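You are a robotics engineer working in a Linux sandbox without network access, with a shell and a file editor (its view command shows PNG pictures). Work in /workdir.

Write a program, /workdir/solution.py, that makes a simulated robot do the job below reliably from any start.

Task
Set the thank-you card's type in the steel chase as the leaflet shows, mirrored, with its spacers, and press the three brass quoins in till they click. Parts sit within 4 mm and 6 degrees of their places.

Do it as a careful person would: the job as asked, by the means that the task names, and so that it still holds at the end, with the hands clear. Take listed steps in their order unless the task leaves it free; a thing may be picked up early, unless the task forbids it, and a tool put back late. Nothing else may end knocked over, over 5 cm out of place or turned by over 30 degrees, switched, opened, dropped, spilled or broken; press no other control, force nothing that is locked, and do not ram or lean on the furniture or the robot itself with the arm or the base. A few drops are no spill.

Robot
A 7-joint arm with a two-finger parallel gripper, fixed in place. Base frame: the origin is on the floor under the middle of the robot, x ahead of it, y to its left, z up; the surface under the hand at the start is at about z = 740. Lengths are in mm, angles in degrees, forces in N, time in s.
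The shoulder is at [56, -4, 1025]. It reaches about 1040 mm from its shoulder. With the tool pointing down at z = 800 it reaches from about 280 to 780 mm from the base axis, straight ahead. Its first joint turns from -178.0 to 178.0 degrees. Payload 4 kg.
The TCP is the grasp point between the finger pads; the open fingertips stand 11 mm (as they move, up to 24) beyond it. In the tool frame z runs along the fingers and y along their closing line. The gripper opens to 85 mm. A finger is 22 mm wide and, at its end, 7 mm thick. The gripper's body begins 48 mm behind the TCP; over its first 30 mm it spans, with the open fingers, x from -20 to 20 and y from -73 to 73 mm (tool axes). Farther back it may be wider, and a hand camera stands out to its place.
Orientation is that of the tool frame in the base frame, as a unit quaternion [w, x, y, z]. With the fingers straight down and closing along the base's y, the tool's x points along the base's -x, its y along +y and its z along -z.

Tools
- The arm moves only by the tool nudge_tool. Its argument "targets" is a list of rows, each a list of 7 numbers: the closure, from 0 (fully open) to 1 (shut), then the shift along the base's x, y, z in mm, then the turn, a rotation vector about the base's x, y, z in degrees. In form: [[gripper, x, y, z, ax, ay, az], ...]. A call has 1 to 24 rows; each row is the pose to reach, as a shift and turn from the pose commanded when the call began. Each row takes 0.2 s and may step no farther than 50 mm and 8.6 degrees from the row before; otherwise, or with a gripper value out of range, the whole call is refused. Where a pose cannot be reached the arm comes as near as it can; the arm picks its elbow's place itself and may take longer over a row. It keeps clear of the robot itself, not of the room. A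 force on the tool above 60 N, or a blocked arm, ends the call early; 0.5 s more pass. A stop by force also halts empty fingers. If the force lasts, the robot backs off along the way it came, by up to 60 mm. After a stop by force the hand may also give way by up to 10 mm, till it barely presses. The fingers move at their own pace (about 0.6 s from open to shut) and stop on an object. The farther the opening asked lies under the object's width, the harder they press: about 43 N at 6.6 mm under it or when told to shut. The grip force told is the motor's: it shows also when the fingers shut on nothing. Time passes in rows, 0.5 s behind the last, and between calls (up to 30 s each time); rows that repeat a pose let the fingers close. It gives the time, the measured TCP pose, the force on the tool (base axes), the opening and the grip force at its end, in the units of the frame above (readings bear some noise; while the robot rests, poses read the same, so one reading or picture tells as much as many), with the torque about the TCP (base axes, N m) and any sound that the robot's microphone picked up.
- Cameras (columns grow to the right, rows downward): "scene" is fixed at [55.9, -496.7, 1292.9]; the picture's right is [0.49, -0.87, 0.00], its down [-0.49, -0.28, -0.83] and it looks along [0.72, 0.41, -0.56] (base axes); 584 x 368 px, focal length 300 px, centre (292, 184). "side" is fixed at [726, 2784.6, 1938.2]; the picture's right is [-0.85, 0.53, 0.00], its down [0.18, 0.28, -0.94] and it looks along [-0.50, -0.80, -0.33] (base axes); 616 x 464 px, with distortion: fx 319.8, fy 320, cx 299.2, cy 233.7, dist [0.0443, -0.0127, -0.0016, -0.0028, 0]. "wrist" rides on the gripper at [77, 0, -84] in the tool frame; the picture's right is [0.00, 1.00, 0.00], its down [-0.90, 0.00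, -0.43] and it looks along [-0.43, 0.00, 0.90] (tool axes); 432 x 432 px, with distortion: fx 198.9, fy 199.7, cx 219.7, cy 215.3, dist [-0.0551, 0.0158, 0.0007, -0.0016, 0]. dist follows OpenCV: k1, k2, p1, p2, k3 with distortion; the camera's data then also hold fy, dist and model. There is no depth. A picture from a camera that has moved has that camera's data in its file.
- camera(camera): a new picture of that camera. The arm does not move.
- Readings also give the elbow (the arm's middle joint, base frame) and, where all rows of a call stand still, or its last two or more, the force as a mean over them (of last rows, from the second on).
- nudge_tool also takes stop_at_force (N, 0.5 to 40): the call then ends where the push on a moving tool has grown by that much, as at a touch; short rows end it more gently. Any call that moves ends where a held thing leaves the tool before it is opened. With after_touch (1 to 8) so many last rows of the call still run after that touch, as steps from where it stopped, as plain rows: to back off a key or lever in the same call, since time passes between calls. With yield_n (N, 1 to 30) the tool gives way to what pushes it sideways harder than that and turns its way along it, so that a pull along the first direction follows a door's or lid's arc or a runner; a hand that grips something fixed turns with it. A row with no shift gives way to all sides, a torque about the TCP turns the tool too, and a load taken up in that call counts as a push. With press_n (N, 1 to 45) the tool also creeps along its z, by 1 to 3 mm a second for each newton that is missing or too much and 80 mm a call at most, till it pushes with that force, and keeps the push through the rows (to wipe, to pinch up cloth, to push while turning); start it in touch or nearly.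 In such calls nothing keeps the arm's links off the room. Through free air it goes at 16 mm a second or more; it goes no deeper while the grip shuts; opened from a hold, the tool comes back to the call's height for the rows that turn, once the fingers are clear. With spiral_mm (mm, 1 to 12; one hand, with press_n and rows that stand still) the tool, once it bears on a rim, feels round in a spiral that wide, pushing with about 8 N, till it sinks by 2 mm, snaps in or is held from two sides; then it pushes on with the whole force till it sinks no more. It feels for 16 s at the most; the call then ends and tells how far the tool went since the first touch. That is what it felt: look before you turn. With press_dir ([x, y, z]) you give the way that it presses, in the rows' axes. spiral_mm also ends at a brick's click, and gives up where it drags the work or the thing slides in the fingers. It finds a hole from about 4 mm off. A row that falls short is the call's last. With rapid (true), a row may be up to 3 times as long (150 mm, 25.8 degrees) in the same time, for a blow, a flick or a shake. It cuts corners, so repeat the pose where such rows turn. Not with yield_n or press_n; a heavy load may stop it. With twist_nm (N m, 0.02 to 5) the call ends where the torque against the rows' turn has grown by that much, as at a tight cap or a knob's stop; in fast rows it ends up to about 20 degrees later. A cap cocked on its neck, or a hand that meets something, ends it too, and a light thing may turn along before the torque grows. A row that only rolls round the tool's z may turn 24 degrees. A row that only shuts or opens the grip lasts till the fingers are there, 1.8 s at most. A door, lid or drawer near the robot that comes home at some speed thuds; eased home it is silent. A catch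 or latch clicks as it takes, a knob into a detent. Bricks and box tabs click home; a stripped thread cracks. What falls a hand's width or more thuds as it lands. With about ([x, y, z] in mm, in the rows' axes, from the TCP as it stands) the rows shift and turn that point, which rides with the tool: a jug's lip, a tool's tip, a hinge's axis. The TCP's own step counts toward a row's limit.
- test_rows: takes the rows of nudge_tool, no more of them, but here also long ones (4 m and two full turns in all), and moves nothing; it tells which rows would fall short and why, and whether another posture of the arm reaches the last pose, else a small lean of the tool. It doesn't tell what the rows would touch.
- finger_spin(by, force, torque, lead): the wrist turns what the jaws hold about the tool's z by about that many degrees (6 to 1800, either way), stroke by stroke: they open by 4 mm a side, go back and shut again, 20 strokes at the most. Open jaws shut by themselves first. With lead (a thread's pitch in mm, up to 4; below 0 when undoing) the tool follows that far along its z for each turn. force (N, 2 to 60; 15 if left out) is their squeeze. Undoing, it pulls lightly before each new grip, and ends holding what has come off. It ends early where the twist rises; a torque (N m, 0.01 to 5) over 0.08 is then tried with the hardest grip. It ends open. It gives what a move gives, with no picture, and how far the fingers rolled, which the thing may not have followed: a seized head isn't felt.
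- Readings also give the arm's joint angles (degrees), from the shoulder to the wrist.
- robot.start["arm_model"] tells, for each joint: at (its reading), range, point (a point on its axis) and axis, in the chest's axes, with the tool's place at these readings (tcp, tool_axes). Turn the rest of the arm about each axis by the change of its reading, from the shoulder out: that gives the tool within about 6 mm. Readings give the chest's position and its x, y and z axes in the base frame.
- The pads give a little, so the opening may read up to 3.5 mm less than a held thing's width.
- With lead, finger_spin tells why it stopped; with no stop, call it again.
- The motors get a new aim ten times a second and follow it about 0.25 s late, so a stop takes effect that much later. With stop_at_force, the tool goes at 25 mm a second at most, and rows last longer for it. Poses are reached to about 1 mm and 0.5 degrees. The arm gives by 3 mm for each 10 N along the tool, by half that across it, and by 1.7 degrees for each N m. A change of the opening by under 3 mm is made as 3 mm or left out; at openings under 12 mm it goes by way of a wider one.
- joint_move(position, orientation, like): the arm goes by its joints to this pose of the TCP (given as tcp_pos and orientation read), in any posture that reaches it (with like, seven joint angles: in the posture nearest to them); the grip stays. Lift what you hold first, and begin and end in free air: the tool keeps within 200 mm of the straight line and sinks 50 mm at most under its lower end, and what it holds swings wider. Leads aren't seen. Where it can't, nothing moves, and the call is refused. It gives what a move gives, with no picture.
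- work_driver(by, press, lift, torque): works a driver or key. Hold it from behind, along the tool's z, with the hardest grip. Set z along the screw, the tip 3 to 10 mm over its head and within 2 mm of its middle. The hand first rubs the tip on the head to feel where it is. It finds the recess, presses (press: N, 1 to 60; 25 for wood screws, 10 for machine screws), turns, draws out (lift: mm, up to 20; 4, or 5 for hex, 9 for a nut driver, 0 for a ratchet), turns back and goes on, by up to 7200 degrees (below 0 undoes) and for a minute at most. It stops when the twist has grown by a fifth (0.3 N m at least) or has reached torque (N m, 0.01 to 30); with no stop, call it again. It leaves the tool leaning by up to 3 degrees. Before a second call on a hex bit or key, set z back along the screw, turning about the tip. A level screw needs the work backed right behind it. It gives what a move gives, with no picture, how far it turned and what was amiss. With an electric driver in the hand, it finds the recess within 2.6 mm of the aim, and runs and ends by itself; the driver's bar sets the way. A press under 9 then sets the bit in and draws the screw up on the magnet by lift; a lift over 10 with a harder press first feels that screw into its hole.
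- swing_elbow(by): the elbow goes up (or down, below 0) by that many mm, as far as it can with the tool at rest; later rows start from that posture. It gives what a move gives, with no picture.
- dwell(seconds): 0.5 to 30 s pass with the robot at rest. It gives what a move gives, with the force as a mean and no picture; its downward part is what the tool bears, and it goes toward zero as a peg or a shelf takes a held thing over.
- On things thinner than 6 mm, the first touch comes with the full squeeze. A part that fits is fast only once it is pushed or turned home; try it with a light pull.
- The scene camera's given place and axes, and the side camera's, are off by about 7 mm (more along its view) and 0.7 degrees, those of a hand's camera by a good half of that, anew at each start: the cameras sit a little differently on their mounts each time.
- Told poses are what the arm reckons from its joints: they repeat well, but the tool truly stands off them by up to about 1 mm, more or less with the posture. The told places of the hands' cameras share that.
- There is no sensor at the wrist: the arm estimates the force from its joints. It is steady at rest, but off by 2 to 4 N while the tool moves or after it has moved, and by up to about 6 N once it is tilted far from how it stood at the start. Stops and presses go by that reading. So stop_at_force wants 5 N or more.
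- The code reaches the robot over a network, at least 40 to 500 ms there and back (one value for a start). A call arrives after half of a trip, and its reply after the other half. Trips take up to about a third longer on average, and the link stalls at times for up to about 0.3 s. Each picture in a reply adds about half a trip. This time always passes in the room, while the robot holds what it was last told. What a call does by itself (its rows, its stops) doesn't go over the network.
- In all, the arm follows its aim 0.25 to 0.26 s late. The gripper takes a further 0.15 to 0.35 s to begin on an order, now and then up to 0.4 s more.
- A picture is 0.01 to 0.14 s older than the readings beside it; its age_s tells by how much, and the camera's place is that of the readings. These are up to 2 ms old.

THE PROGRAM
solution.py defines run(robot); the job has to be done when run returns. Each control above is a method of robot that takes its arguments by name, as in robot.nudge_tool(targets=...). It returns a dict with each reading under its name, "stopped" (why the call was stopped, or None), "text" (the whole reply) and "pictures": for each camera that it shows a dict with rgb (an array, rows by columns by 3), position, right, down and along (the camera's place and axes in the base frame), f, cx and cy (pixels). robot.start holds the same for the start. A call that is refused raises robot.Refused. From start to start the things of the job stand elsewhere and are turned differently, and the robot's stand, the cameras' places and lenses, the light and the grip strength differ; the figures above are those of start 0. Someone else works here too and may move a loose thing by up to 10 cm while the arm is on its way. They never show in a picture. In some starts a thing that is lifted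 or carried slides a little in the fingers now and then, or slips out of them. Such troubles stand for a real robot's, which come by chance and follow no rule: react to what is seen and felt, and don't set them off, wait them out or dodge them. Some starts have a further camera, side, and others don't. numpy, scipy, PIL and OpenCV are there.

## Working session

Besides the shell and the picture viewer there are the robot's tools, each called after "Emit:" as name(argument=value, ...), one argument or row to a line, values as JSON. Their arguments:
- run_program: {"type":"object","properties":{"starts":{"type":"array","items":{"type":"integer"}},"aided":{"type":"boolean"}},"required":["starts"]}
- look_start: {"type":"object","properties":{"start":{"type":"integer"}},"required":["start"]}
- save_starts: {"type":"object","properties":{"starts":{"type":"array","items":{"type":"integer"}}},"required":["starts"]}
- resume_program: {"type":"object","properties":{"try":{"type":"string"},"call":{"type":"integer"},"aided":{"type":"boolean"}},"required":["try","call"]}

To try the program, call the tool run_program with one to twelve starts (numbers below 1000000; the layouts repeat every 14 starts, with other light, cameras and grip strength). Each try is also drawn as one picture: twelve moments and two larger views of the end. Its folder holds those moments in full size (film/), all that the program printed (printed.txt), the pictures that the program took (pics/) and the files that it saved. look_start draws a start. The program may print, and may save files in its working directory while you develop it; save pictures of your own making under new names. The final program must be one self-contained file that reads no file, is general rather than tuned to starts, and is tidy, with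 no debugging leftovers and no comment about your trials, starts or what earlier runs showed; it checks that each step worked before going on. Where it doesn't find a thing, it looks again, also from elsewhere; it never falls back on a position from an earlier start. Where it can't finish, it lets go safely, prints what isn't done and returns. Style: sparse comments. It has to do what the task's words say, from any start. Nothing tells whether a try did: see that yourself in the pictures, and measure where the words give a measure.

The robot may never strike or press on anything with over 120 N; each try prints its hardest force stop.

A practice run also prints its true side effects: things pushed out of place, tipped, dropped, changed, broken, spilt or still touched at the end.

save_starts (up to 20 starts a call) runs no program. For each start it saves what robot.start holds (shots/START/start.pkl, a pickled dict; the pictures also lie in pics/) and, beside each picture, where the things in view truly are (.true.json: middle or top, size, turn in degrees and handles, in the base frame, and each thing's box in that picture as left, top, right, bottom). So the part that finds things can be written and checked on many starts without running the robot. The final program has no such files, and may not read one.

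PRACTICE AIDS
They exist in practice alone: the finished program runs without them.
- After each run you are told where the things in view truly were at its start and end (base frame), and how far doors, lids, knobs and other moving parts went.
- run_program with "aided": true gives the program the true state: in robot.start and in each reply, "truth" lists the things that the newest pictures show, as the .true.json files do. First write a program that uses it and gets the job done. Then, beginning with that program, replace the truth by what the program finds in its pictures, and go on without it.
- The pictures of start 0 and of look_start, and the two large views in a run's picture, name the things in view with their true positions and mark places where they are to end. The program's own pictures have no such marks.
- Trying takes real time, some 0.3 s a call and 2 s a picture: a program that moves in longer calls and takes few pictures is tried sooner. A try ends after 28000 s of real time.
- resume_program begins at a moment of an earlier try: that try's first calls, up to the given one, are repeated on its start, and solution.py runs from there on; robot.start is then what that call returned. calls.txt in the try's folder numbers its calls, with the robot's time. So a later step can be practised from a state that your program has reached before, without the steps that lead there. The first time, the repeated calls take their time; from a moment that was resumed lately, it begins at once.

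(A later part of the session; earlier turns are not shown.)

```bash
cd /workdir && cat src/c_arm.py src/d_bench.py
```

```text
# ---------------------------------------------------------------- the arm

OPEN = 85.0
UPPER_ARM, FOREARM, WRIST_LENGTH = 420.8, 314.4, 309.5
WRIST_REACH = (275.0, 720.0)
ROLL_LIMIT, BEND_LIMIT = 160.0, 108.0


class Setback(Exception):
    """A step went wrong and may be tried again."""


class Unfinished(Exception):
    """The job cannot be finished."""


def hand(heading, tilt=0.0, lean=0.0):
    """The camera's side faces heading; tilt points the fingers that way, lean across it."""
    return turn("z", heading) @ turn("y", -tilt) @ turn("x", lean) @ np.diag([1.0, -1.0, -1.0])


def hand_at(point, rotation, tool_point):
    """The tool's pose that brings one of its points to a place."""
    return frame(point - rotation @ np.asarray(tool_point, float), rotation)


def angle_between(a, b):
    return np.degrees(Rotation.from_matrix(a[:3, :3] @ b[:3, :3].T).magnitude())


def between(a, b, share):
    swing = Rotation.from_matrix(b[:3, :3] @ a[:3, :3].T).as_rotvec()
    return frame(a[:3, 3] + share * (b[:3, 3] - a[:3, 3]), Rotation.from_rotvec(share * swing).as_matrix() @ a[:3, :3])


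@lru_cache(None)
def hand_shape(opening):
    """Points on the hand's surface and between its fingertips, in the tool frame."""
    y, z = opening / 2, fingertip(opening)
    fingers = [grid([-11, 0, 11], [-y - thick, -y, y, y + thick], [z - back])
               for thick, back in ((6.5, 0), (12.5, 6.5), (12.5, 18), (12.5, 30))]
    links = grid([-19, 19], [-y - 30, 0, y + 30], [-25, -48, -78])
    knuckles = grid([-19, 19], np.array([-1, 1]) * (63 + 0.12 * opening), [-55, -78])
    body = [np.array([46 * along(a) - back * UP for a in range(0, 360, 30)]) for back in (78, 120, 180, 260)]
    camera = grid([55, 78, 100], [-25, 0, 25], [-110, -78])
    return np.vstack([*fingers, z * UP, links, knuckles, *body, camera])


class Arm:
    def __init__(self, robot):
        self.robot = robot
        self.shoulder = np.array(robot.start["chest position"]) + [60, 0, 0]
        self.note(robot.start)
        self.aim, self.opening = self.pose, OPEN
        self.held = None   # a Part in the tool frame
        self.lost = None   # a Part that is no longer where it was last known
        self.clicked = self.strained = False

    def note(self, state):
        w, *xyz = state["orientation"]
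        self.state, self.pose = state, frame(state["tcp_pos"], Rotation.from_quat([*xyz, w]).as_matrix())

    @property
    def width(self):
        return max(0.0, self.state["width"])

    @property
    def force(self):
        return np.array(self.state["wrist_force"])

    def lowest_tip(self, pose, opening=None):
        opening = self.width if opening is None else opening
        return apply(pose, grid([-11, 11], [-opening / 2 - 6, opening / 2 + 6], [fingertip(opening)]))[:, 2].min()

    def polar(self, point):
        x, y = point[:2] - self.shoulder[:2]
        return np.hypot(x, y), np.degrees(np.arctan2(y, x))

    def spot(self, radius, bearing, z):
        return np.array([*self.shoulder[:2], z]) + radius * along(bearing)

    def roll(self, pose):
        return wrap(yaw_of(pose) - self.polar(pose[:3, 3])[1])

    def handy(self, heading, point):
        """Of a heading and its opposite, the one that the wrist turns to more easily at a point."""
        rolls = [wrap(h - self.polar(point)[1]) for h in (heading, heading + 180)]
        return heading + 180 * np.argmin([abs(r - self.roll(self.aim)) + 360 * (abs(r) > 150) for r in rolls])

    def stretch(self, pose):
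        return np.linalg.norm(apply(pose, -WRIST_LENGTH * UP) - self.shoulder)

    def bend(self, pose):
        """The angle between the forearm and the hand with the elbow up, below 0 where the wrist has to flip."""
        wrist, span = apply(pose, -WRIST_LENGTH * UP), self.stretch(pose)
        radius, bearing = self.polar(wrist)
        droop = np.arccos(np.clip((span ** 2 + FOREARM ** 2 - UPPER_ARM ** 2) / (2 * span * FOREARM), -1, 1))
        slope = np.arctan2(wrist[2] - self.shoulder[2], radius) - droop
        out, up = pose[:3, 2] @ along(bearing), pose[2, 2]
        angle = np.arccos(np.clip(out * np.cos(slope) + up * np.sin(slope), -1, 1))
        return np.copysign(np.degrees(angle), out * np.sin(slope) - up * np.cos(slope))

    @property
    def twisted(self):
        """Whether the shoulder or the wrist has turned over, which leaves the joints little room."""
        return abs(self.state["joint angles"][2]) > 85 or abs(self.state["joint angles"][4]) > 110

    @property
    def flipped(self):
        return self.twisted or self.state["joint angles"][5] < 4

    def reaches(self, pose):
        return (WRIST_REACH[0] < self.stretch(pose) < WRIST_REACH[1] and self.polar(pose[:3, 3])[0] > 240
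                and abs(self.roll(pose)) < ROLL_LIMIT and abs(self.bend(pose)) < BEND_LIMIT)

    def picture(self):
        time.sleep(0.4)   # a picture is older than its readings, so the arm has to be at rest
        picture = self.robot.camera(camera="wrist")["pictures"]["wrist"]
        axes = Rotation.from_matrix([picture["right"], picture["down"], picture["along"]]).as_matrix()
        self.pose = hand_at(np.array(picture["position"]), axes.T @ CAMERA_AXES, CAMERA_AT)
        log("   . pic", self.pose[:3, 3] - self.aim[:3, 3], Rotation.from_matrix(self.pose[:3, :3] @ self.aim[:3, :3].T).as_rotvec(degrees=True))  #dev
        self.aim = between(self.aim, self.pose, 0.35)   # rows are relative, so the reckoned aim may drift
        return picture

    def unwind(self, pose):
        """Goes to a pose in free air by the joints, into the posture with the elbow above the arm."""
        x, y, z, w = Rotation.from_matrix(pose[:3, :3]).as_quat().tolist()
        like = [self.polar(pose[:3, 3])[1], 20, 0, 90, 0, 70, self.roll(pose)]
        self.note(self.robot.joint_move(position=pose[:3, 3].tolist(), orientation=[w, x, y, z],
                                        like=[float(a) for a in like]))
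        self.aim, self.strained = self.pose, False
        log("unwind", self.state["tcp_pos"], self.state["joint angles"], self.state["stopped"])  #dev

    def keep_elbow_up(self):
        if abs(self.state["joint angles"][2]) > (60 if self.held else 40):
            log("   . elbow", self.state["joint angles"], self.state["tcp_pos"])  #dev
            with suppress(self.robot.Refused):
                self.note(self.robot.swing_elbow(by=200))
            log("   . elbow", self.state["joint angles"], self.state["tcp_pos"])  #dev

    def run(self, poses, **options):
        """One row for each pose. Tells why the arm stopped early, if it did."""
        for first in range(0, len(poses), 24):
            chunk = poses[first:first + 24]
            rows = [[1 - self.opening / OPEN, *(p[:3, 3] - self.aim[:3, 3]),
                     *Rotation.from_matrix(p[:3, :3] @ self.aim[:3, :3].T).as_rotvec(degrees=True)] for p in chunk]
            rows = tamper(self, rows, options)  #dev
            self.note(self.robot.nudge_tool(targets=np.array(rows).tolist(), **options))
            log_move(self, chunk[-1], len(rows), options)  #dev
            short = "out of reach" in self.state["text"]
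            self.strained |= short
            stopped = self.state["stopped"] or short and "it fell short"
            self.clicked |= any(sound in self.state["text"] for sound in ("snap", "click"))
            self.aim = self.pose if stopped else chunk[-1]
            stopped = tampered(self, chunk, stopped)  #dev
            if self.held and (self.width < self.opening + 2 or "left the tool" in (stopped or "")):
                self.lost, self.held = self.held.moved(self.pose), None
                raise Setback(f"the {self.lost.kind.name} slipped out")
            if stopped:
                return stopped
        return None

    def line(self, start, goal, step):
        length = np.linalg.norm(goal[:3, 3] - start[:3, 3])
        count = 1 + int(max(length / step, angle_between(goal, start) / min(8, step / 2)))
        return [between(start, goal, k / count) for k in range(1, count + 1)]

    def move(self, *goals, step=20.0, **options):
        return self.run([p for a, b in zip((self.aim, *goals), goals) for p in self.line(a, b, step)], **options)

    def go(self, *goals, **options):
        """A move that should meet nothing."""
        if stopped := self.move(*goals, **options):
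            raise Setback(f"the arm stopped: {stopped}")

    def grip(self, opening):
        self.opening = float(np.clip(opening, 0, OPEN))
        self.run([self.aim])

    def swing(self, start, goal, bow, shares):
        """Poses on a bowed arc round the shoulder, along which the last joint never passes its stop."""
        ends = np.array([[*self.polar(p[:3, 3]), p[2, 3], self.roll(p)] for p in (start, goal)])
        attitudes = [frame(rotation=turn("z", -yaw_of(p)) @ p[:3, :3]) for p in (start, goal)]
        poses = []
        for share in shares:
            radius, bearing, z, roll = ends[0] + share * (ends[1] - ends[0])
            radius += 4 * bow * share * (1 - share)
            poses.append(flat(*self.spot(radius, bearing, z), bearing + roll) @ between(*attitudes, share))
        return poses

    def travel(self, goal, height, cost_of):
        """Goes to a far pose on the cheapest arc that is no lower than height."""
        self.keep_elbow_up()
        start, end = (shifted(p, max(0, height - p[2, 3]) * UP) for p in (self.aim, goal))
        step, sweep = (25, 6) if self.held else (42, 7.5)
        shares, span = np.linspace(0, 1, 17), apart(start[:3, 3], end[:3, 3])
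        routes = []
        for bow in (b for b in (0, -40, 40, -90, 90, -160, 160, -240) if abs(b) <= span):
            poses = self.swing(start, end, bow, shares)
            rows = np.cumsum([0] + [max(np.linalg.norm(b[:3, 3] - a[:3, 3]) / step, angle_between(a, b) / sweep, 1e-6)
                                    for a, b in zip(poses, poses[1:])])
            cost = rows[-1] * (1 + np.mean([cost_of(p) + 30 * (not self.reaches(p)) for p in poses[1:-1]]))
            routes.append((cost, bow, rows))
        _, bow, rows = min(routes, key=lambda route: route[0])
        poses = self.swing(start, end, bow, np.interp(np.linspace(0, rows[-1], 2 + int(rows[-1]))[1:], rows, shares))
        rise = self.line(self.aim, start, step) if start[2, 3] > self.aim[2, 3] + 0.5 else []
        fall = self.line(end, goal, 20) if end[2, 3] > goal[2, 3] + 0.5 else []
        if stopped := self.run(rise + poses + fall):
            raise Setback(f"the arm stopped: {stopped}")
        if np.linalg.norm(self.pose[:3, 3] - goal[:3, 3]) > 8 or angle_between(self.pose, goal) > 4:
            self.strained = True
            raise Setback("the arm fell short")
# ---------------------------------------------------------------- what is known of the table

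TABLE = 740.0


class Bench:
    def __init__(self):
        self.table = TABLE
        self.chase = self.mat = None
        self.loose = []     # parts on the mat, or in the chase but not in their places
        self.placed = {}    # slot: part
        self.spots = []     # blobs that no known part explains
        self.refuted = []   # sightings that a closer look or the fingers did not bear out

    def local(self, pose):
        return inverse(self.chase) @ pose

    def to_chase(self, points):
        return gap_to_box(apply(inverse(self.chase), points), OUTER)

    def in_pocket(self, points):
        return depth_in_pocket(apply(inverse(self.chase), points))

    def levels(self, point):
        """The heights on which a part may lie near a point."""
        return self.table + np.array([0, FLOOR, RIM, TYPE_TOP] if self.to_chase(point) < 20 else [0])

    @property
    def parts(self):
        return [*self.loose, *self.placed.values()]

    def top_at(self, points):
        """The height of what is known to be at some places, or close beside them."""
        tops = [self.table + RIM * (self.to_chase(points) < 4) - (RIM - FLOOR) * (self.in_pocket(points) > 4)]
        tops += [part.top * (part.gap_to(points) < 4) for part in self.parts]
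        return np.where(self.mat.holds(points), np.max(tops, 0), self.table + 100)

    def could_rest(self, part):
        """Whether something is there to bear a part at its height."""
        tops = [*self.levels(part.at), *(p.top for p in self.parts if p.gap_to(part.at) < 15)]
        return self.table - 4 < part.corners[:, 2].min() < max(tops) + 7

    def missing(self, kind):
        return sum(s.kind is kind for s in FORM) - sum(p.kind is kind for p in self.parts)

    def move_chase(self, pose):
        """Whatever lies in the chase goes with it."""
        by = pose @ inverse(self.chase)
        if np.abs(apply(by, self.chase[:3, 3]) - self.chase[:3, 3]).max() > 2 or abs(yaw_of(by)) > 1:
            self.loose = [p.moved(by) if self.to_chase(p.at) < 0 else p for p in self.loose]
            self.mat.discount([Part(CHASE, pose)])
        self.placed = {slot: p.moved(by) for slot, p in self.placed.items()}
        self.chase = pose

    def replace(self, old, new):
        self.loose = [p for p in self.loose if p is not old] + ([new] if new else [])

    def doubt(self, part):
        """The part may no longer be where it was."""
        self.replace(part, None)
        self.spots.append(np.array([*part.at[:2], self.table + 15]))

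    def tidy_spots(self):
        self.spots = [s for s in self.spots if all(p.gap_to(s) > 14 for p in self.loose)]

    def take_stock(self, view, in_chase=False):
        """Brings the loose parts and the spots up to date."""
        self.mat.add(view)
        found, spots = find_parts(view, self.table, lambda p: self.mat.holds(p) & (self.to_chase(p) > 6), self.loose)
        if in_chase:
            cover = view.cover(self.placed.values())
            inner = find_parts(view, self.table + FLOOR, lambda p: (self.to_chase(p) < 12) & view.sees(p, cover),
                               self.loose, on_mat=False)
            inner = [p for p in inner[0] if self.in_pocket(p.corners).min() > -2.5], inner[1]
            found, spots = found + inner[0], spots + inner[1]

        # A tilted part can look flat from one side: first try to shift it anyway, then look for its true attitude.
        for part in list(found):
            doubts = sum(p.kind is part.kind and apart(p.at, part.at) < 8 for p in self.refuted)
            part.askew = doubts > 1
            if doubts > 2:
                found.remove(part)
                spots.append(part.at)

        def gone(point):
            pixels = view.project(point + grid([-4, 0, 4], [-4, 0, 4], [0]))
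            bare = view.read("warm", pixels) < 0.05 if self.to_chase(point) < 0 else is_mat(view, pixels)
            return np.linalg.norm(point - view.eye) < 400 and (view.read("clear", pixels) > 0).all() and bare.all()

        def merit(part):
            return part.score - part.distance / 2000

        self.loose = [p for p in self.loose if not (gone(p.at) and gone(p.at + 0.3 * (p.corners[0] - p.at)))]
        for part in found:
            rivals = [p for p in self.loose if p.gap_to(part.at) < 5 or part.gap_to(p.at) < 5]
            if part.distance < 260 or all(merit(p) < merit(part) for p in rivals):
                self.loose = [p for p in self.loose if p not in rivals] + [part]
                twins = [p for p in self.loose if p.kind is part.kind and p is not part]
                if self.missing(part.kind) < 0 and twins and part.distance < 300:
                    self.doubt(max(twins, key=lambda p: p.distance))
        self.spots = [s for s in self.spots if not gone(s) and all(apart(s, new) > 15 for new in spots)] + spots
        self.tidy_spots()
        self.mat.discount(found)

    def to_tall(self, points):
        return self.mat.read(self.mat.to_tall, points[points[:, 2] < self.table + 280]).min(initial=100)

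    def room(self, points, but=None):
        """The least horizontal gap between points and whatever stands as high as they do."""
        z, to_chase = points[:, 2], self.to_chase(points)
        if (z < self.table + 1 + FLOOR * (to_chase < 0)).any():
            return -np.inf
        gaps = [self.to_tall(points)]
        low = z < self.table + 60
        if not low.any():
            return gaps[0]
        points, z, to_chase = points[low], z[low], to_chase[low]
        gaps.append(np.maximum(to_chase, self.in_pocket(points))[z < self.table + RIM + 1].min(initial=100))
        middle = points.mean(0)
        for part in self.parts:
            if part is not but and apart(part.at, middle) < 260:
                gaps.append(part.gap_to(points[z < part.top + 1]).min(initial=100))
        for spot in self.spots:
            if but is None or but.gap_to(spot) > 30:
                gaps.append(np.linalg.norm(points[z < self.table + 25, :2] - spot[:2], axis=1).min(initial=120) - 20)
        return min(gaps)

    def passing_cost(self, pose, held):
        """Routes keep away from the tall things, and carry a part over bare mat rather than over others."""
        if self.mat is None:
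            return max(0.0, np.hypot(*pose[:2, 3]) - 680) / 20
        cost = max(0.0, 30 - self.to_tall(apply(pose, hand_shape(OPEN)))) / 2
        if held:
            corners = held.moved(pose).corners
            points = np.array([corners[:4].mean(0), corners.mean(0), corners[4:].mean(0)])
            cost += 1.5 * (self.to_chase(points).min() < 15) + 3 * (self.mat.read(self.mat.inside, points).min() < 30)
            cost += 6 * any(p.gap_to(points).min() < 25 for p in self.placed.values())
            cost += 1.5 * any(p.gap_to(points).min() < 25 for p in self.loose)
        return cost
```

```bash
cd /workdir && cp solution.py final_v1.py && md5sum solution.py
```

```text
3436557234f017afae11ac307db49eb5  solution.py
```

Emit:
run_program(
  starts=[76,77,78,79,80,81,82,83,84,85,86,87],
)

```text
start 76: the program ran to its end; ended at 792 s after 477 calls; force stops 0; side effects: none; picture: runs/036_start76/film.png
truly, at the start (base frame, mm): steel chase middle [627.0, -146.0, 749.0], turned -90.0 degrees; wide dark spacer middle [790.0, -485.0, 747.0], turned -175.0 degrees; narrow dark spacer middle [413.0, -326.0, 747.0], turned -20.0 degrees; wide pale spacer middle [757.0, -606.0, 747.0], turned -11.0 degrees; letter t type middle [709.0, 266.0, 752.0], turned -29.0 degrees; letter h type middle [526.0, 155.0, 752.0], turned -147.0 degrees; letter a type middle [665.0, 141.0, 752.0], turned -172.0 degrees; letter n type middle [525.0, 228.0, 752.0], turned -16.0 degrees; letter k type middle [522.0, 63.0, 752.0], turned 10.0 degrees; narrow pale spacer middle [640.0, -349.0, 747.0], turned -164.0 degrees; heart ornament middle [374.0, -61.0, 752.0], turned -61.0 degrees; letter y type middle [678.0, 53.0, 752.0], turned -114.0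 degrees; letter o type middle [602.0, 196.0, 752.0], turned -19.0 degrees; letter u type middle [610.0, 352.0, 752.0], turned -172.0 degrees; heart ornament middle [766.0, 19.0, 752.0], turned 171.0 degrees; narrow pale spacer middle [551.0, -543.0, 747.0], turned 5.0 degrees
truly, at the end (base frame, mm): steel chase middle [627.0, -146.0, 749.0], turned -90.0 degrees; wide dark spacer middle [628.0, -54.0, 751.0], turned 180.0 degrees; narrow dark spacer middle [627.0, -225.0, 751.0], turned 0.0 degrees; wide pale spacer middle [694.0, -142.0, 751.0], turned -90.0 degrees; letter t type middle [656.0, -203.0, 756.0], turned -91.0 degrees; letter h type middle [656.0, -174.0, 756.0], turned 90.0 degrees; letter a type middle [656.0, -141.0, 756.0], turned -90.0 degrees; letter n type middle [656.0, -110.0, 756.0], turned -90.0 degrees; letter k type middle [656.0, -80.0, 756.0], turned -90.0 degrees; narrow pale spacer middle [627.0, -141.0, 751.0], turned 90.0 degrees; heart ornament middle [597.0, -80.0, 756.0], turned -90.0 degrees; letter y type middle [597.0, -171.0, 756.0], turned -90.0 degrees; letter o type middle [597.0, -139.0, 756.0], turned -90.0 degrees; letter u type middle [597.0, -109.0, 756.0], turned -90.0 degrees; heart ornament middle [597.0, -202.0, 756.0], turned -90.0 degrees; narrow pale spacer middle [567.0, -141.0, 751.0], turned -90.0 degrees
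The form is set and its three quoins have clicked.

start 77: the program ran to its end; ended at 1001 s after 602 calls; force stops 0; side effects: none; picture: runs/036_start77/film.png
truly, at the start (base frame, mm): steel chase middle [550.0, -62.0, 749.0], turned -171.0 degrees; wide dark spacer middle [639.0, -346.0, 747.0], turned -4.0 degrees; narrow dark spacer middle [606.0, -252.0, 747.0], turned 0.0 degrees; wide pale spacer middle [656.0, -566.0, 747.0], turned -107.0 degrees; letter t type middle [438.0, 412.0, 752.0], turned -67.0 degrees; letter h type middle [743.0, 392.0, 752.0], turned -12.0 degrees; letter a type middle [576.0, 193.0, 752.0], turned -158.0 degrees; letter n type middle [482.0, 259.0, 752.0], turned -175.0 degrees; letter k type middle [735.0, -144.0, 752.0], turned 148.0 degrees; narrow pale spacer middle [612.0, -292.0, 747.0], turned -1.0 degrees; heart ornament middle [769.0, 146.0, 752.0], turned 0.0 degrees; letter y type middle [781.0, 59.0, 752.0], turned -12.0 degrees; letter o type middle [585.0, 385.0, 752.0], turned 166.0 degrees; letter u type middle [494.0, 129.0, 752.0], turned 34.0 degrees; heart ornament middle [664.0, 157.0, 752.0], turned -54.0 degrees; narrow pale spacer middle [646.0, -412.0, 747.0], turned 17.0 degrees
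truly, at the end (base frame, mm): steel chase middle [550.0, -62.0, 749.0], turned -171.0 degrees; wide dark spacer middle [641.0, -49.0, 751.0], turned -81.0 degrees; narrow dark spacer middle [472.0, -76.0, 751.0], turned -81.0 degrees; wide pale spacer middle [565.0, -129.0, 751.0], turned 9.0 degrees; letter t type middle [498.0, -100.0, 756.0], turned -171.0 degrees; letter h type middle [527.0, -96.0, 756.0], turned 9.0 degrees; letter a type middle [559.0, -91.0, 756.0], turned -171.0 degrees; letter n type middle [590.0, -86.0, 756.0], turned -171.0 degrees; letter k type middle [619.0, -82.0, 756.0], turned -171.0 degrees; narrow pale spacer middle [554.0, -62.0, 751.0], turned 9.0 degrees; heart ornament middle [490.0, -42.0, 756.0], turned -171.0 degrees; letter y type middle [521.0, -37.0, 756.0], turned -171.0 degrees; letter o type middle [552.0, -32.0, 756.0], turned -171.0 degrees; letter u type middle [581.0, -28.0, 756.0], turned -171.0 degrees; heart ornament middle [610.0, -23.0, 756.0], turned -171.0 degrees; narrow pale spacer middle [545.0, -3.0, 751.0], turned 9.0 degrees
The form is set and its three quoins have clicked.

start 78: the program ran to its end; ended at 1042 s after 539 calls; force stops 0; side effects: none; picture: runs/036_start78/film.png
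truly, at the start (base frame, mm): steel chase middle [510.0, -46.0, 749.0], turned -91.0 degrees; wide dark spacer middle [692.0, -333.0, 747.0], turned 3.0 degrees; narrow dark spacer middle [730.0, -150.0, 747.0], turned 42.0 degrees; wide pale spacer middle [650.0, -603.0, 747.0], turned -9.0 degrees; letter t type middle [576.0, 343.0, 752.0], turned -177.0 degrees; letter h type middle [361.0, 242.0, 752.0], turned -148.0 degrees; letter a type middle [682.0, 144.0, 752.0], turned 129.0 degrees; letter n type middle [676.0, 254.0, 752.0], turned 118.0 degrees; letter k type middle [507.0, 313.0, 752.0], turned 91.0 degrees; narrow pale spacer middle [774.0, -543.0, 747.0], turned -76.0 degrees; heart ornament middle [780.0, 149.0, 752.0], turned -32.0 degrees; letter y type middle [702.0, -38.0, 752.0], turned 66.0 degrees; letter o type middle [788.0, 61.0, 752.0], turned 178.0 degrees; letter u type middle [392.0, 144.0, 752.0], turned -134.0 degrees; heart ornament middle [593.0, 168.0, 752.0], turned -156.0 degrees; narrow pale spacer middle [522.0, -432.0, 747.0], turned -40.0 degrees
truly, at the end (base frame, mm): steel chase middle [510.0, -46.0, 749.0], turned -91.0 degrees; wide dark spacer middle [512.0, 46.0, 751.0], turned -1.0 degrees; narrow dark spacer middle [510.0, -125.0, 751.0], turned -1.0 degrees; wide pale spacer middle [577.0, -42.0, 751.0], turned -91.0 degrees; letter t type middle [539.0, -103.0, 756.0], turned -91.0 degrees; letter h type middle [539.0, -74.0, 756.0], turned 89.0 degrees; letter a type middle [539.0, -41.0, 756.0], turned -91.0 degrees; letter n type middle [540.0, -10.0, 756.0], turned -91.0 degrees; letter k type middle [540.0, 19.0, 756.0], turned -91.0 degrees; narrow pale spacer middle [451.0, -41.0, 751.0],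 turned -91.0 degrees; heart ornament middle [479.0, -101.0, 756.0], turned -90.0 degrees; letter y type middle [480.0, -71.0, 756.0], turned -90.0 degrees; letter o type middle [480.0, -39.0, 756.0], turned 89.0 degrees; letter u type middle [481.0, -9.0, 756.0], turned -91.0 degrees; heart ornament middle [481.0, 20.0, 756.0], turned -91.0 degrees; narrow pale spacer middle [510.0, -41.0, 751.0], turned -91.0 degrees
The form is set and its three quoins have clicked.

start 79: the program ran to its end; ended at 959 s after 496 calls; force stops 0; side effects: none; picture: runs/036_start79/film.png
truly, at the start (base frame, mm): steel chase middle [446.0, 41.0, 749.0], turned 3.0 degrees; wide dark spacer middle [829.0, -314.0, 747.0], turned 93.0 degrees; narrow dark spacer middle [664.0, -103.0, 747.0], turned 84.0 degrees; wide pale spacer middle [545.0, -536.0, 747.0], turned 131.0 degrees; letter t type middle [639.0, 394.0, 752.0], turned -76.0 degrees; letter h type middle [392.0, 400.0, 752.0], turned 142.0 degrees; letter a type middle [788.0, 319.0, 752.0], turned 122.0 degrees; letter n type middle [628.0, 139.0, 752.0], turned 53.0 degrees; letter k type middle [687.0, 306.0, 752.0], turned 62.0 degrees; narrow pale spacer middle [539.0, -278.0, 747.0], turned -2.0 degrees; heart ornament middle [528.0, 398.0, 752.0], turned -96.0 degrees; letter y type middle [793.0, 22.0, 752.0], turned -95.0 degrees; letter o type middle [540.0, 219.0, 752.0], turned 32.0 degrees; letter u type middle [515.0, 535.0, 752.0], turned 9.0 degrees; heart ornament middle [710.0, 166.0, 752.0], turned -166.0 degrees; narrow pale spacer middle [482.0, -218.0, 747.0], turned 17.0 degrees
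truly, at the end (base frame, mm): steel chase middle [446.0, 41.0, 749.0], turned 3.0 degrees; wide dark spacer middle [354.0, 37.0, 751.0], turned -87.0 degrees; narrow dark spacer middle [525.0, 45.0, 751.0], turned -87.0 degrees; wide pale spacer middle [438.0, 108.0, 751.0], turned -177.0 degrees; letter t type middle [501.0, 73.0, 756.0], turned 2.0 degrees; letter h type middle [472.0, 71.0, 756.0], turned -177.0 degrees; letter a type middle [440.0, 70.0, 756.0], turned 3.0 degrees; letter n type middle [408.0, 68.0, 756.0], turned 3.0 degrees; letter k type middle [379.0, 67.0, 756.0], turned 3.0 degrees; narrow pale spacer middle [441.0, 40.0, 751.0], turned 3.0 degrees; heart ornament middle [382.0, 8.0, 756.0], turned 3.0 degrees; letter y type middle [472.0, 12.0, 756.0], turned 3.0 degrees; letter o type middle [441.0, 11.0, 756.0], turned 3.0 degrees; letter u type middle [411.0, 9.0, 756.0], turned 3.0 degrees; heart ornament middle [503.0, 14.0, 756.0], turned 3.0 degrees; narrow pale spacer middle [444.0, -19.0, 751.0], turned 3.0 degrees
The form is set and its three quoins have clicked.

start 80: the program ran to its end; ended at 947 s after 528 calls; force stops 0; side effects: none; picture: runs/036_start80/film.png
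truly, at the start (base frame, mm): steel chase middle [638.0, -164.0, 749.0], turned -87.0 degrees; wide dark spacer middle [541.0, -492.0, 747.0], turned -175.0 degrees; narrow dark spacer middle [627.0, -337.0, 747.0], turned -169.0 degrees; wide pale spacer middle [705.0, -536.0, 747.0], turned 65.0 degrees; letter t type middle [526.0, 291.0, 752.0], turned -33.0 degrees; letter h type middle [707.0, 93.0, 752.0], turned -170.0 degrees; letter a type middle [642.0, 23.0, 752.0], turned 118.0 degrees; letter n type middle [509.0, 89.0, 752.0], turned 31.0 degrees; letter k type middle [418.0, -189.0, 752.0], turned 159.0 degrees; narrow pale spacer middle [432.0, -375.0, 747.0], turned 156.0 degrees; heart ornament middle [620.0, 247.0, 752.0], turned -162.0 degrees; letter y type middle [488.0, 181.0, 752.0], turned -40.0 degrees; letter o type middle [397.0, -90.0, 752.0], turned 58.0 degrees; letter u type middle [764.0, 23.0, 752.0], turned 42.0 degrees; heart ornament middle [561.0, 159.0, 752.0], turned -152.0 degrees; narrow pale spacer middle [796.0, -515.0, 747.0], turned 100.0 degrees
truly, at the end (base frame, mm): steel chase middle [638.0, -164.0, 749.0], turned -87.0 degrees; wide dark spacer middle [633.0, -72.0, 751.0], turned -177.0 degrees; narrow dark spacer middle [644.0, -243.0, 751.0], turned -177.0 degrees; wide pale spacer middle [705.0, -156.0, 751.0], turned 93.0 degrees; letter t type middle [671.0, -219.0, 756.0], turned -87.0 degrees; letter h type middle [669.0, -190.0, 756.0], turned 93.0 degrees; letter a type middle [667.0, -157.0, 756.0], turned -87.0 degrees; letter n type middle [665.0, -126.0, 756.0], turned -87.0 degrees; letter k type middle [664.0, -97.0, 756.0], turned -87.0 degrees; narrow pale spacer middle [638.0, -160.0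, 751.0], turned 93.0 degrees; heart ornament middle [612.0, -222.0, 756.0], turned -87.0 degrees; letter y type middle [610.0, -191.0, 756.0], turned -87.0 degrees; letter o type middle [608.0, -159.0, 756.0], turned -87.0 degrees; letter u type middle [606.0, -129.0, 756.0], turned -87.0 degrees; heart ornament middle [605.0, -101.0, 756.0], turned -87.0 degrees; narrow pale spacer middle [579.0, -163.0, 751.0], turned 93.0 degrees
The form is set and its three quoins have clicked.

start 81: the program ran to its end; ended at 744 s after 465 calls; force stops 0; side effects: none; picture: runs/036_start81/film.png
truly, at the start (base frame, mm): steel chase middle [624.0, 99.0, 749.0], turned -90.0 degrees; wide dark spacer middle [761.0, -263.0, 747.0], turned 108.0 degrees; narrow dark spacer middle [656.0, -275.0, 747.0], turned -77.0 degrees; wide pale spacer middle [477.0, -353.0, 747.0], turned -160.0 degrees; letter t type middle [563.0, 281.0, 752.0], turned -151.0 degrees; letter h type middle [669.0, 391.0, 752.0], turned -179.0 degrees; letter a type middle [568.0, 561.0, 752.0], turned -174.0 degrees; letter n type middle [382.0, 487.0, 752.0], turned 141.0 degrees; letter k type middle [563.0, 481.0, 752.0], turned 154.0 degrees; narrow pale spacer middle [602.0, -163.0, 747.0], turned 1.0 degrees; heart ornament middle [451.0, 282.0, 752.0], turned 123.0 degrees; letter y type middle [765.0, 276.0, 752.0], turned -60.0 degrees; letter o type middle [378.0, 211.0, 752.0], turned -95.0 degrees; letter u type middle [426.0, 134.0, 752.0], turned -27.0 degrees; heart ornament middle [466.0, 357.0, 752.0], turned -47.0 degrees; narrow pale spacer middle [493.0, -228.0, 747.0], turned -11.0 degrees
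truly, at the end (base frame, mm): steel chase middle [624.0, 99.0, 749.0], turned -90.0 degrees; wide dark spacer middle [625.0, 191.0, 751.0], turned 180.0 degrees; narrow dark spacer middle [625.0, 19.0, 751.0], turned 0.0 degrees; wide pale spacer middle [692.0, 103.0, 751.0], turned -90.0 degrees; letter t type middle [654.0, 42.0, 756.0], turned -90.0 degrees; letter h type middle [654.0, 71.0, 756.0], turned -90.0 degrees; letter a type middle [654.0, 104.0, 756.0], turned -90.0 degrees; letter n type middle [654.0, 135.0, 756.0], turned 90.0 degrees; letter k type middle [654.0, 164.0, 756.0], turned -90.0 degrees; narrow pale spacer middle [624.0, 103.0, 751.0], turned 90.0 degrees; heart ornament middle [594.0, 43.0, 756.0], turned -90.0 degrees; letter y type middle [594.0, 74.0, 756.0], turned -90.0 degrees; letter o type middle [595.0, 105.0, 756.0], turned 90.0 degrees; letter u type middle [595.0, 135.0, 756.0], turned -90.0 degrees; heart ornament middle [595.0, 164.0, 756.0], turned -90.0 degrees; narrow pale spacer middle [565.0, 103.0, 751.0], turned 90.0 degrees
The form is set and its three quoins have clicked.

start 82: the program ran to its end; ended at 802 s after 484 calls; force stops 0; side effects: none; picture: runs/036_start82/film.png
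truly, at the start (base frame, mm): steel chase middle [624.0, -101.0, 749.0], turned -90.0 degrees; wide dark spacer middle [634.0, -413.0, 747.0], turned 86.0 degrees; narrow dark spacer middle [683.0, -298.0, 747.0], turned -179.0 degrees; wide pale spacer middle [725.0, -411.0, 747.0], turned 92.0 degrees; letter t type middle [573.0, 185.0, 752.0], turned 74.0 degrees; letter h type middle [745.0, 193.0, 752.0], turned 160.0 degrees; letter a type middle [683.0, 99.0, 752.0], turned -40.0 degrees; letter n type middle [575.0, 88.0, 752.0], turned -30.0 degrees; letter k type middle [651.0, 351.0, 752.0], turned -74.0 degrees; narrow pale spacer middle [441.0, -78.0, 747.0], turned -120.0 degrees; heart ornament middle [406.0, 60.0, 752.0], turned 61.0 degrees; letter y type middle [748.0, 70.0, 752.0], turned -173.0 degrees; letter o type middle [556.0, 300.0, 752.0], turned 107.0 degrees; letter u type middle [467.0, 327.0, 752.0], turned 107.0 degrees; heart ornament middle [331.0, 16.0, 752.0], turned 115.0 degrees; narrow pale spacer middle [500.0, -327.0, 747.0], turned -25.0 degrees
truly, at the end (base frame, mm): steel chase middle [624.0, -101.0, 749.0], turned -90.0 degrees; wide dark spacer middle [625.0, -9.0, 751.0], turned -180.0 degrees; narrow dark spacer middle [625.0, -181.0, 751.0], turned -180.0 degrees; wide pale spacer middle [692.0, -97.0, 751.0], turned 90.0 degrees; letter t type middle [654.0, -158.0, 756.0], turned -90.0 degrees; letter h type middle [654.0, -129.0, 756.0], turned 90.0 degrees; letter a type middle [654.0, -96.0, 756.0], turned -90.0 degrees; letter n type middle [654.0, -65.0, 756.0], turned -90.0 degrees; letter k type middle [654.0, -35.0, 756.0], turned -90.0 degrees; narrow pale spacer middle [565.0, -97.0, 751.0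], turned 90.0 degrees; heart ornament middle [595.0, -36.0, 756.0], turned -90.0 degrees; letter y type middle [595.0, -126.0, 756.0], turned -90.0 degrees; letter o type middle [595.0, -95.0, 756.0], turned -90.0 degrees; letter u type middle [595.0, -65.0, 756.0], turned -90.0 degrees; heart ornament middle [595.0, -158.0, 756.0], turned -90.0 degrees; narrow pale spacer middle [624.0, -97.0, 751.0], turned -90.0 degrees
The form is set and its three quoins have clicked.

start 83: the program ran to its end; ended at 885 s after 477 calls; force stops 0; side effects: none; picture: runs/036_start83/film.png
truly, at the start (base frame, mm): steel chase middle [482.0, -56.0, 749.0], turned -177.0 degrees; wide dark spacer middle [838.0, -442.0, 747.0], turned 112.0 degrees; narrow dark spacer middle [574.0, -245.0, 747.0], turned 5.0 degrees; wide pale spacer middle [663.0, -449.0, 747.0], turned 61.0 degrees; letter t type middle [712.0, 227.0, 752.0], turned -87.0 degrees; letter h type middle [571.0, 314.0, 752.0], turned -61.0 degrees; letter a type middle [730.0, 339.0, 752.0], turned 163.0 degrees; letter n type middle [540.0, 452.0, 752.0], turned -108.0 degrees; letter k type middle [780.0, 94.0, 752.0], turned 150.0 degrees; narrow pale spacer middle [381.0, -232.0, 747.0], turned 10.0 degrees; heart ornament middle [577.0, 382.0, 752.0], turned 163.0 degrees; letter y type middle [691.0, 164.0, 752.0], turned -29.0 degrees; letter o type middle [532.0, 106.0, 752.0], turned 2.0 degrees; letter u type middle [620.0, 236.0, 752.0], turned 84.0 degrees; heart ornament middle [791.0, 275.0, 752.0], turned 162.0 degrees; narrow pale spacer middle [503.0, -446.0, 747.0], turned -109.0 degrees
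truly, at the end (base frame, mm): steel chase middle [482.0, -56.0, 749.0], turned -177.0 degrees; wide dark spacer middle [574.0, -52.0, 751.0], turned 93.0 degrees; narrow dark spacer middle [402.0, -62.0, 751.0], turned -87.0 degrees; wide pale spacer middle [490.0, -123.0, 751.0], turned -177.0 degrees; letter t type middle [426.0, -89.0, 756.0], turned -177.0 degrees; letter h type middle [456.0, -87.0, 756.0], turned 3.0 degrees; letter a type middle [488.0, -85.0, 756.0], turned -177.0 degrees; letter n type middle [520.0, -83.0, 756.0], turned -177.0 degrees; letter k type middle [549.0, -82.0, 756.0], turned -177.0 degrees; narrow pale spacer middle [486.0, -56.0, 751.0], turned 3.0 degrees; heart ornament middle [545.0, -23.0, 756.0], turned -176.0 degrees; letter y type middle [455.0, -28.0, 756.0], turned -177.0 degrees; letter o type middle [486.0, -26.0, 756.0], turned 3.0 degrees; letter u type middle [516.0, -24.0, 756.0], turned -177.0 degrees; heart ornament middle [424.0, -30.0, 756.0], turned -177.0 degrees; narrow pale spacer middle [482.0, 3.0, 751.0], turned 3.0 degrees
The form is set and its three quoins have clicked.

start 84: the program ran to its end; ended at 815 s after 504 calls; force stops 0; side effects: none; picture: runs/036_start84/film.png
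truly, at the start (base frame, mm): steel chase middle [446.0, 35.0, 749.0], turned -41.0 degrees; wide dark spacer middle [750.0, -139.0, 747.0], turned 110.0 degrees; narrow dark spacer middle [592.0, -192.0, 747.0], turned 4.0 degrees; wide pale spacer middle [547.0, -511.0, 747.0], turned -32.0 degrees; letter t type middle [560.0, 488.0, 752.0], turned -46.0 degrees; letter h type middle [625.0, 246.0, 752.0], turned -108.0 degrees; letter a type middle [696.0, 74.0, 752.0], turned -14.0 degrees; letter n type middle [620.0, 375.0, 752.0], turned -11.0 degrees; letter k type middle [762.0, 79.0, 752.0], turned 93.0 degrees; narrow pale spacer middle [608.0, -272.0, 747.0], turned 4.0 degrees; heart ornament middle [472.0, 318.0, 752.0], turned 144.0 degrees; letter y type middle [659.0, -96.0, 752.0], turned 155.0 degrees; letter o type middle [750.0, 171.0, 752.0], turned -109.0 degrees; letter u type middle [785.0, 379.0, 752.0], turned -134.0 degrees; heart ornament middle [732.0, 279.0, 752.0], turned 90.0 degrees; narrow pale spacer middle [553.0, -357.0, 747.0], turned -22.0 degrees
truly, at the end (base frame, mm): steel chase middle [446.0, 35.0, 749.0], turned -40.0 degrees; wide dark spacer middle [377.0, 96.0, 751.0], turned -130.0 degrees; narrow dark spacer middle [508.0, -15.0, 751.0], turned 50.0 degrees; wide pale spacer middle [487.0, 90.0, 751.0], turned -40.0 degrees; letter t type middle [509.0, 21.0, 756.0], turned -40.0 degrees; letter h type middle [486.0, 40.0, 756.0], turned 140.0 degrees; letter a type middle [462.0, 61.0, 756.0], turned -40.0 degrees; letter n type middle [438.0, 81.0, 756.0], turned -40.0 degrees; letter k type middle [416.0, 100.0, 756.0], turned -40.0 degrees; narrow pale spacer middle [443.0, 38.0, 751.0], turned -40.0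 degrees; heart ornament middle [378.0, 55.0, 756.0], turned -41.0 degrees; letter y type middle [446.0, -3.0, 756.0], turned -40.0 degrees; letter o type middle [422.0, 17.0, 756.0], turned 140.0 degrees; letter u type middle [400.0, 37.0, 756.0], turned -41.0 degrees; heart ornament middle [470.0, -24.0, 756.0], turned -40.0 degrees; narrow pale spacer middle [405.0, -7.0, 751.0], turned -40.0 degrees
The form is set and its three quoins have clicked.

start 85: the program ran to its end; ended at 789 s after 474 calls; force stops 0; side effects: none; picture: runs/036_start85/film.png
truly, at the start (base frame, mm): steel chase middle [624.0, -101.0, 749.0], turned -90.0 degrees; wide dark spacer middle [582.0, -426.0, 747.0], turned -180.0 degrees; narrow dark spacer middle [580.0, -281.0, 747.0], turned -175.0 degrees; wide pale spacer middle [937.0, -336.0, 747.0], turned -175.0 degrees; letter t type middle [579.0, 225.0, 752.0], turned -48.0 degrees; letter h type middle [467.0, 203.0, 752.0], turned -81.0 degrees; letter a type middle [432.0, 74.0, 752.0], turned -20.0 degrees; letter n type middle [469.0, -83.0, 752.0], turned 165.0 degrees; letter k type middle [643.0, 92.0, 752.0], turned 131.0 degrees; narrow pale spacer middle [504.0, -348.0, 747.0], turned 12.0 degrees; heart ornament middle [560.0, 115.0, 752.0], turned -46.0 degrees; letter y type middle [779.0, 80.0, 752.0], turned 154.0 degrees; letter o type middle [786.0, -35.0, 752.0], turned -127.0 degrees; letter u type middle [644.0, 311.0, 752.0], turned -89.0 degrees; heart ornament middle [448.0, -15.0, 752.0], turned -172.0 degrees; narrow pale spacer middle [687.0, -555.0, 747.0], turned 166.0 degrees
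truly, at the end (base frame, mm): steel chase middle [624.0, -101.0, 749.0], turned -90.0 degrees; wide dark spacer middle [625.0, -9.0, 751.0], turned 180.0 degrees; narrow dark spacer middle [625.0, -181.0, 751.0], turned 180.0 degrees; wide pale spacer middle [692.0, -97.0, 751.0], turned 90.0 degrees; letter t type middle [654.0, -158.0, 756.0], turned -90.0 degrees; letter h type middle [654.0, -129.0, 756.0], turned -90.0 degrees; letter a type middle [654.0, -97.0, 756.0], turned -90.0 degrees; letter n type middle [654.0, -65.0, 756.0], turned 90.0 degrees; letter k type middle [654.0, -36.0, 756.0], turned -90.0 degrees; narrow pale spacer middle [624.0, -97.0, 751.0], turned -90.0 degrees; heart ornament middle [595.0, -36.0, 756.0], turned -90.0 degrees; letter y type middle [595.0, -126.0, 756.0], turned -90.0 degrees; letter o type middle [595.0, -95.0, 756.0], turned 90.0 degrees; letter u type middle [595.0, -65.0, 756.0], turned -90.0 degrees; heart ornament middle [594.0, -157.0, 756.0], turned -90.0 degrees; narrow pale spacer middle [565.0, -97.0, 751.0], turned 90.0 degrees
The form is set and its three quoins have clicked.

start 86: the program ran to its end; ended at 834 s after 509 calls; force stops 0; side effects: none; picture: runs/036_start86/film.png
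truly, at the start (base frame, mm): steel chase middle [473.0, -94.0, 749.0], turned -5.0 degrees; wide dark spacer middle [868.0, -348.0, 747.0], turned -94.0 degrees; narrow dark spacer middle [719.0, -168.0, 747.0], turned 22.0 degrees; wide pale spacer middle [450.0, -371.0, 747.0], turned -171.0 degrees; letter t type middle [678.0, 115.0, 752.0], turned 89.0 degrees; letter h type middle [484.0, 381.0, 752.0], turned -137.0 degrees; letter a type middle [776.0, -6.0, 752.0], turned -173.0 degrees; letter n type middle [797.0, 362.0, 752.0], turned 178.0 degrees; letter k type middle [650.0, 348.0, 752.0], turned 105.0 degrees; narrow pale spacer middle [514.0, -267.0, 747.0], turned 15.0 degrees; heart ornament middle [633.0, 468.0, 752.0], turned 144.0 degrees; letter y type middle [552.0, 321.0, 752.0], turned -170.0 degrees; letter o type middle [608.0, 237.0, 752.0], turned -170.0 degrees; letter u type middle [482.0, 237.0, 752.0], turned 23.0 degrees; heart ornament middle [655.0, -67.0, 752.0], turned -130.0 degrees; narrow pale spacer middle [561.0, -473.0, 747.0], turned -17.0 degrees
truly, at the end (base frame, mm): steel chase middle [473.0, -94.0, 749.0], turned -5.0 degrees; wide dark spacer middle [381.0, -84.0, 751.0], turned -95.0 degrees; narrow dark spacer middle [552.0, -100.0, 751.0], turned -95.0 degrees; wide pale spacer middle [474.0, -26.0, 751.0], turned 175.0 degrees; letter t type middle [532.0, -70.0, 756.0], turned -5.0 degrees; letter h type middle [503.0, -67.0, 756.0], turned 175.0 degrees; letter a type middle [471.0, -64.0, 756.0], turned -5.0 degrees; letter n type middle [439.0, -61.0, 756.0], turned 175.0 degrees; letter k type middle [410.0, -59.0, 756.0], turned -5.0 degrees; narrow pale spacer middle [468.0, -93.0, 751.0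], turned -5.0 degrees; heart ornament middle [526.0, -129.0, 756.0], turned -5.0 degrees; letter y type middle [495.0, -126.0, 756.0], turned -5.0 degrees; letter o type middle [464.0, -123.0, 756.0], turned 175.0 degrees; letter u type middle [434.0, -120.0, 756.0], turned -5.0 degrees; heart ornament middle [405.0, -117.0, 756.0], turned -5.0 degrees; narrow pale spacer middle [463.0, -153.0, 751.0], turned -5.0 degrees
The form is set and its three quoins have clicked.

start 87: the program ran to its end; ended at 752 s after 474 calls; force stops 0; side effects: none; picture: runs/036_start87/film.png
truly, at the start (base frame, mm): steel chase middle [452.0, -22.0, 749.0], turned -178.0 degrees; wide dark spacer middle [579.0, -302.0, 747.0], turned -11.0 degrees; narrow dark spacer middle [712.0, -150.0, 747.0], turned 3.0 degrees; wide pale spacer middle [771.0, -400.0, 747.0], turned 33.0 degrees; letter t type middle [754.0, 112.0, 752.0], turned 108.0 degrees; letter h type middle [599.0, 272.0, 752.0], turned -109.0 degrees; letter a type middle [801.0, -3.0, 752.0], turned 140.0 degrees; letter n type middle [788.0, 180.0, 752.0], turned -151.0 degrees; letter k type middle [510.0, 161.0, 752.0], turned -83.0 degrees; narrow pale spacer middle [607.0, -216.0, 747.0], turned 9.0 degrees; heart ornament middle [582.0, 156.0, 752.0], turned -58.0 degrees; letter y type middle [585.0, 437.0, 752.0], turned 122.0 degrees; letter o type middle [443.0, 374.0, 752.0], turned 93.0 degrees; letter u type middle [440.0, 472.0, 752.0], turned 68.0 degrees; heart ornament middle [414.0, 273.0, 752.0], turned -152.0 degrees; narrow pale spacer middle [590.0, -400.0, 747.0], turned 8.0 degrees
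truly, at the end (base frame, mm): steel chase middle [452.0, -22.0, 749.0], turned -178.0 degrees; wide dark spacer middle [544.0, -20.0, 751.0], turned -88.0 degrees; narrow dark spacer middle [372.0, -25.0, 751.0], turned -88.0 degrees; wide pale spacer middle [458.0, -89.0, 751.0], turned 2.0 degrees; letter t type middle [396.0, -54.0, 756.0], turned -178.0 degrees; letter h type middle [425.0, -53.0, 756.0], turned -178.0 degrees; letter a type middle [457.0, -51.0, 756.0], turned -178.0 degrees; letter n type middle [489.0, -50.0, 756.0], turned -178.0 degrees; letter k type middle [518.0, -49.0, 756.0], turned -178.0 degrees; narrow pale spacer middle [456.0, -22.0, 751.0], turned 2.0 degrees; heart ornament middle [395.0, 6.0, 756.0], turned -178.0 degrees; letter y type middle [425.0, 7.0, 756.0], turned -178.0 degrees; letter o type middle [457.0, 8.0, 756.0], turned 2.0 degrees; letter u type middle [487.0, 9.0, 756.0], turned -178.0 degrees; heart ornament middle [516.0, 10.0, 756.0], turned -178.0 degrees; narrow pale spacer middle [454.0, 37.0, 751.0], turned 2.0 degrees
The form is set and its three quoins have clicked.
```

```bash
cd /workdir && ls runs/036_start76 runs/036_start76/film; head -5 runs/036_start76/calls.txt; grep -c "" runs/036_start76/calls.txt; grep -i -m3 "snap\|click" runs/036_start76/calls.txt; grep -i -m3 "left the tool" runs/036_start7*/calls.txt
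```

```text
runs/036_start76:
calls.txt
film
film.png
pics
printed.txt
solution.py

runs/036_start76/film:
00_0s.png
01_26s.png
02_59s.png
03_122s.png
04_156s.png
05_198s.png
06_261s.png
07_329s.png
08_408s.png
09_506s.png
10_658s.png
11_792s.png
1 1.4 s nudge_tool
2 8.9 s joint_move
3 10.5 s nudge_tool
4 11.0 s camera
5 13.0 s nudge_tool
477
```

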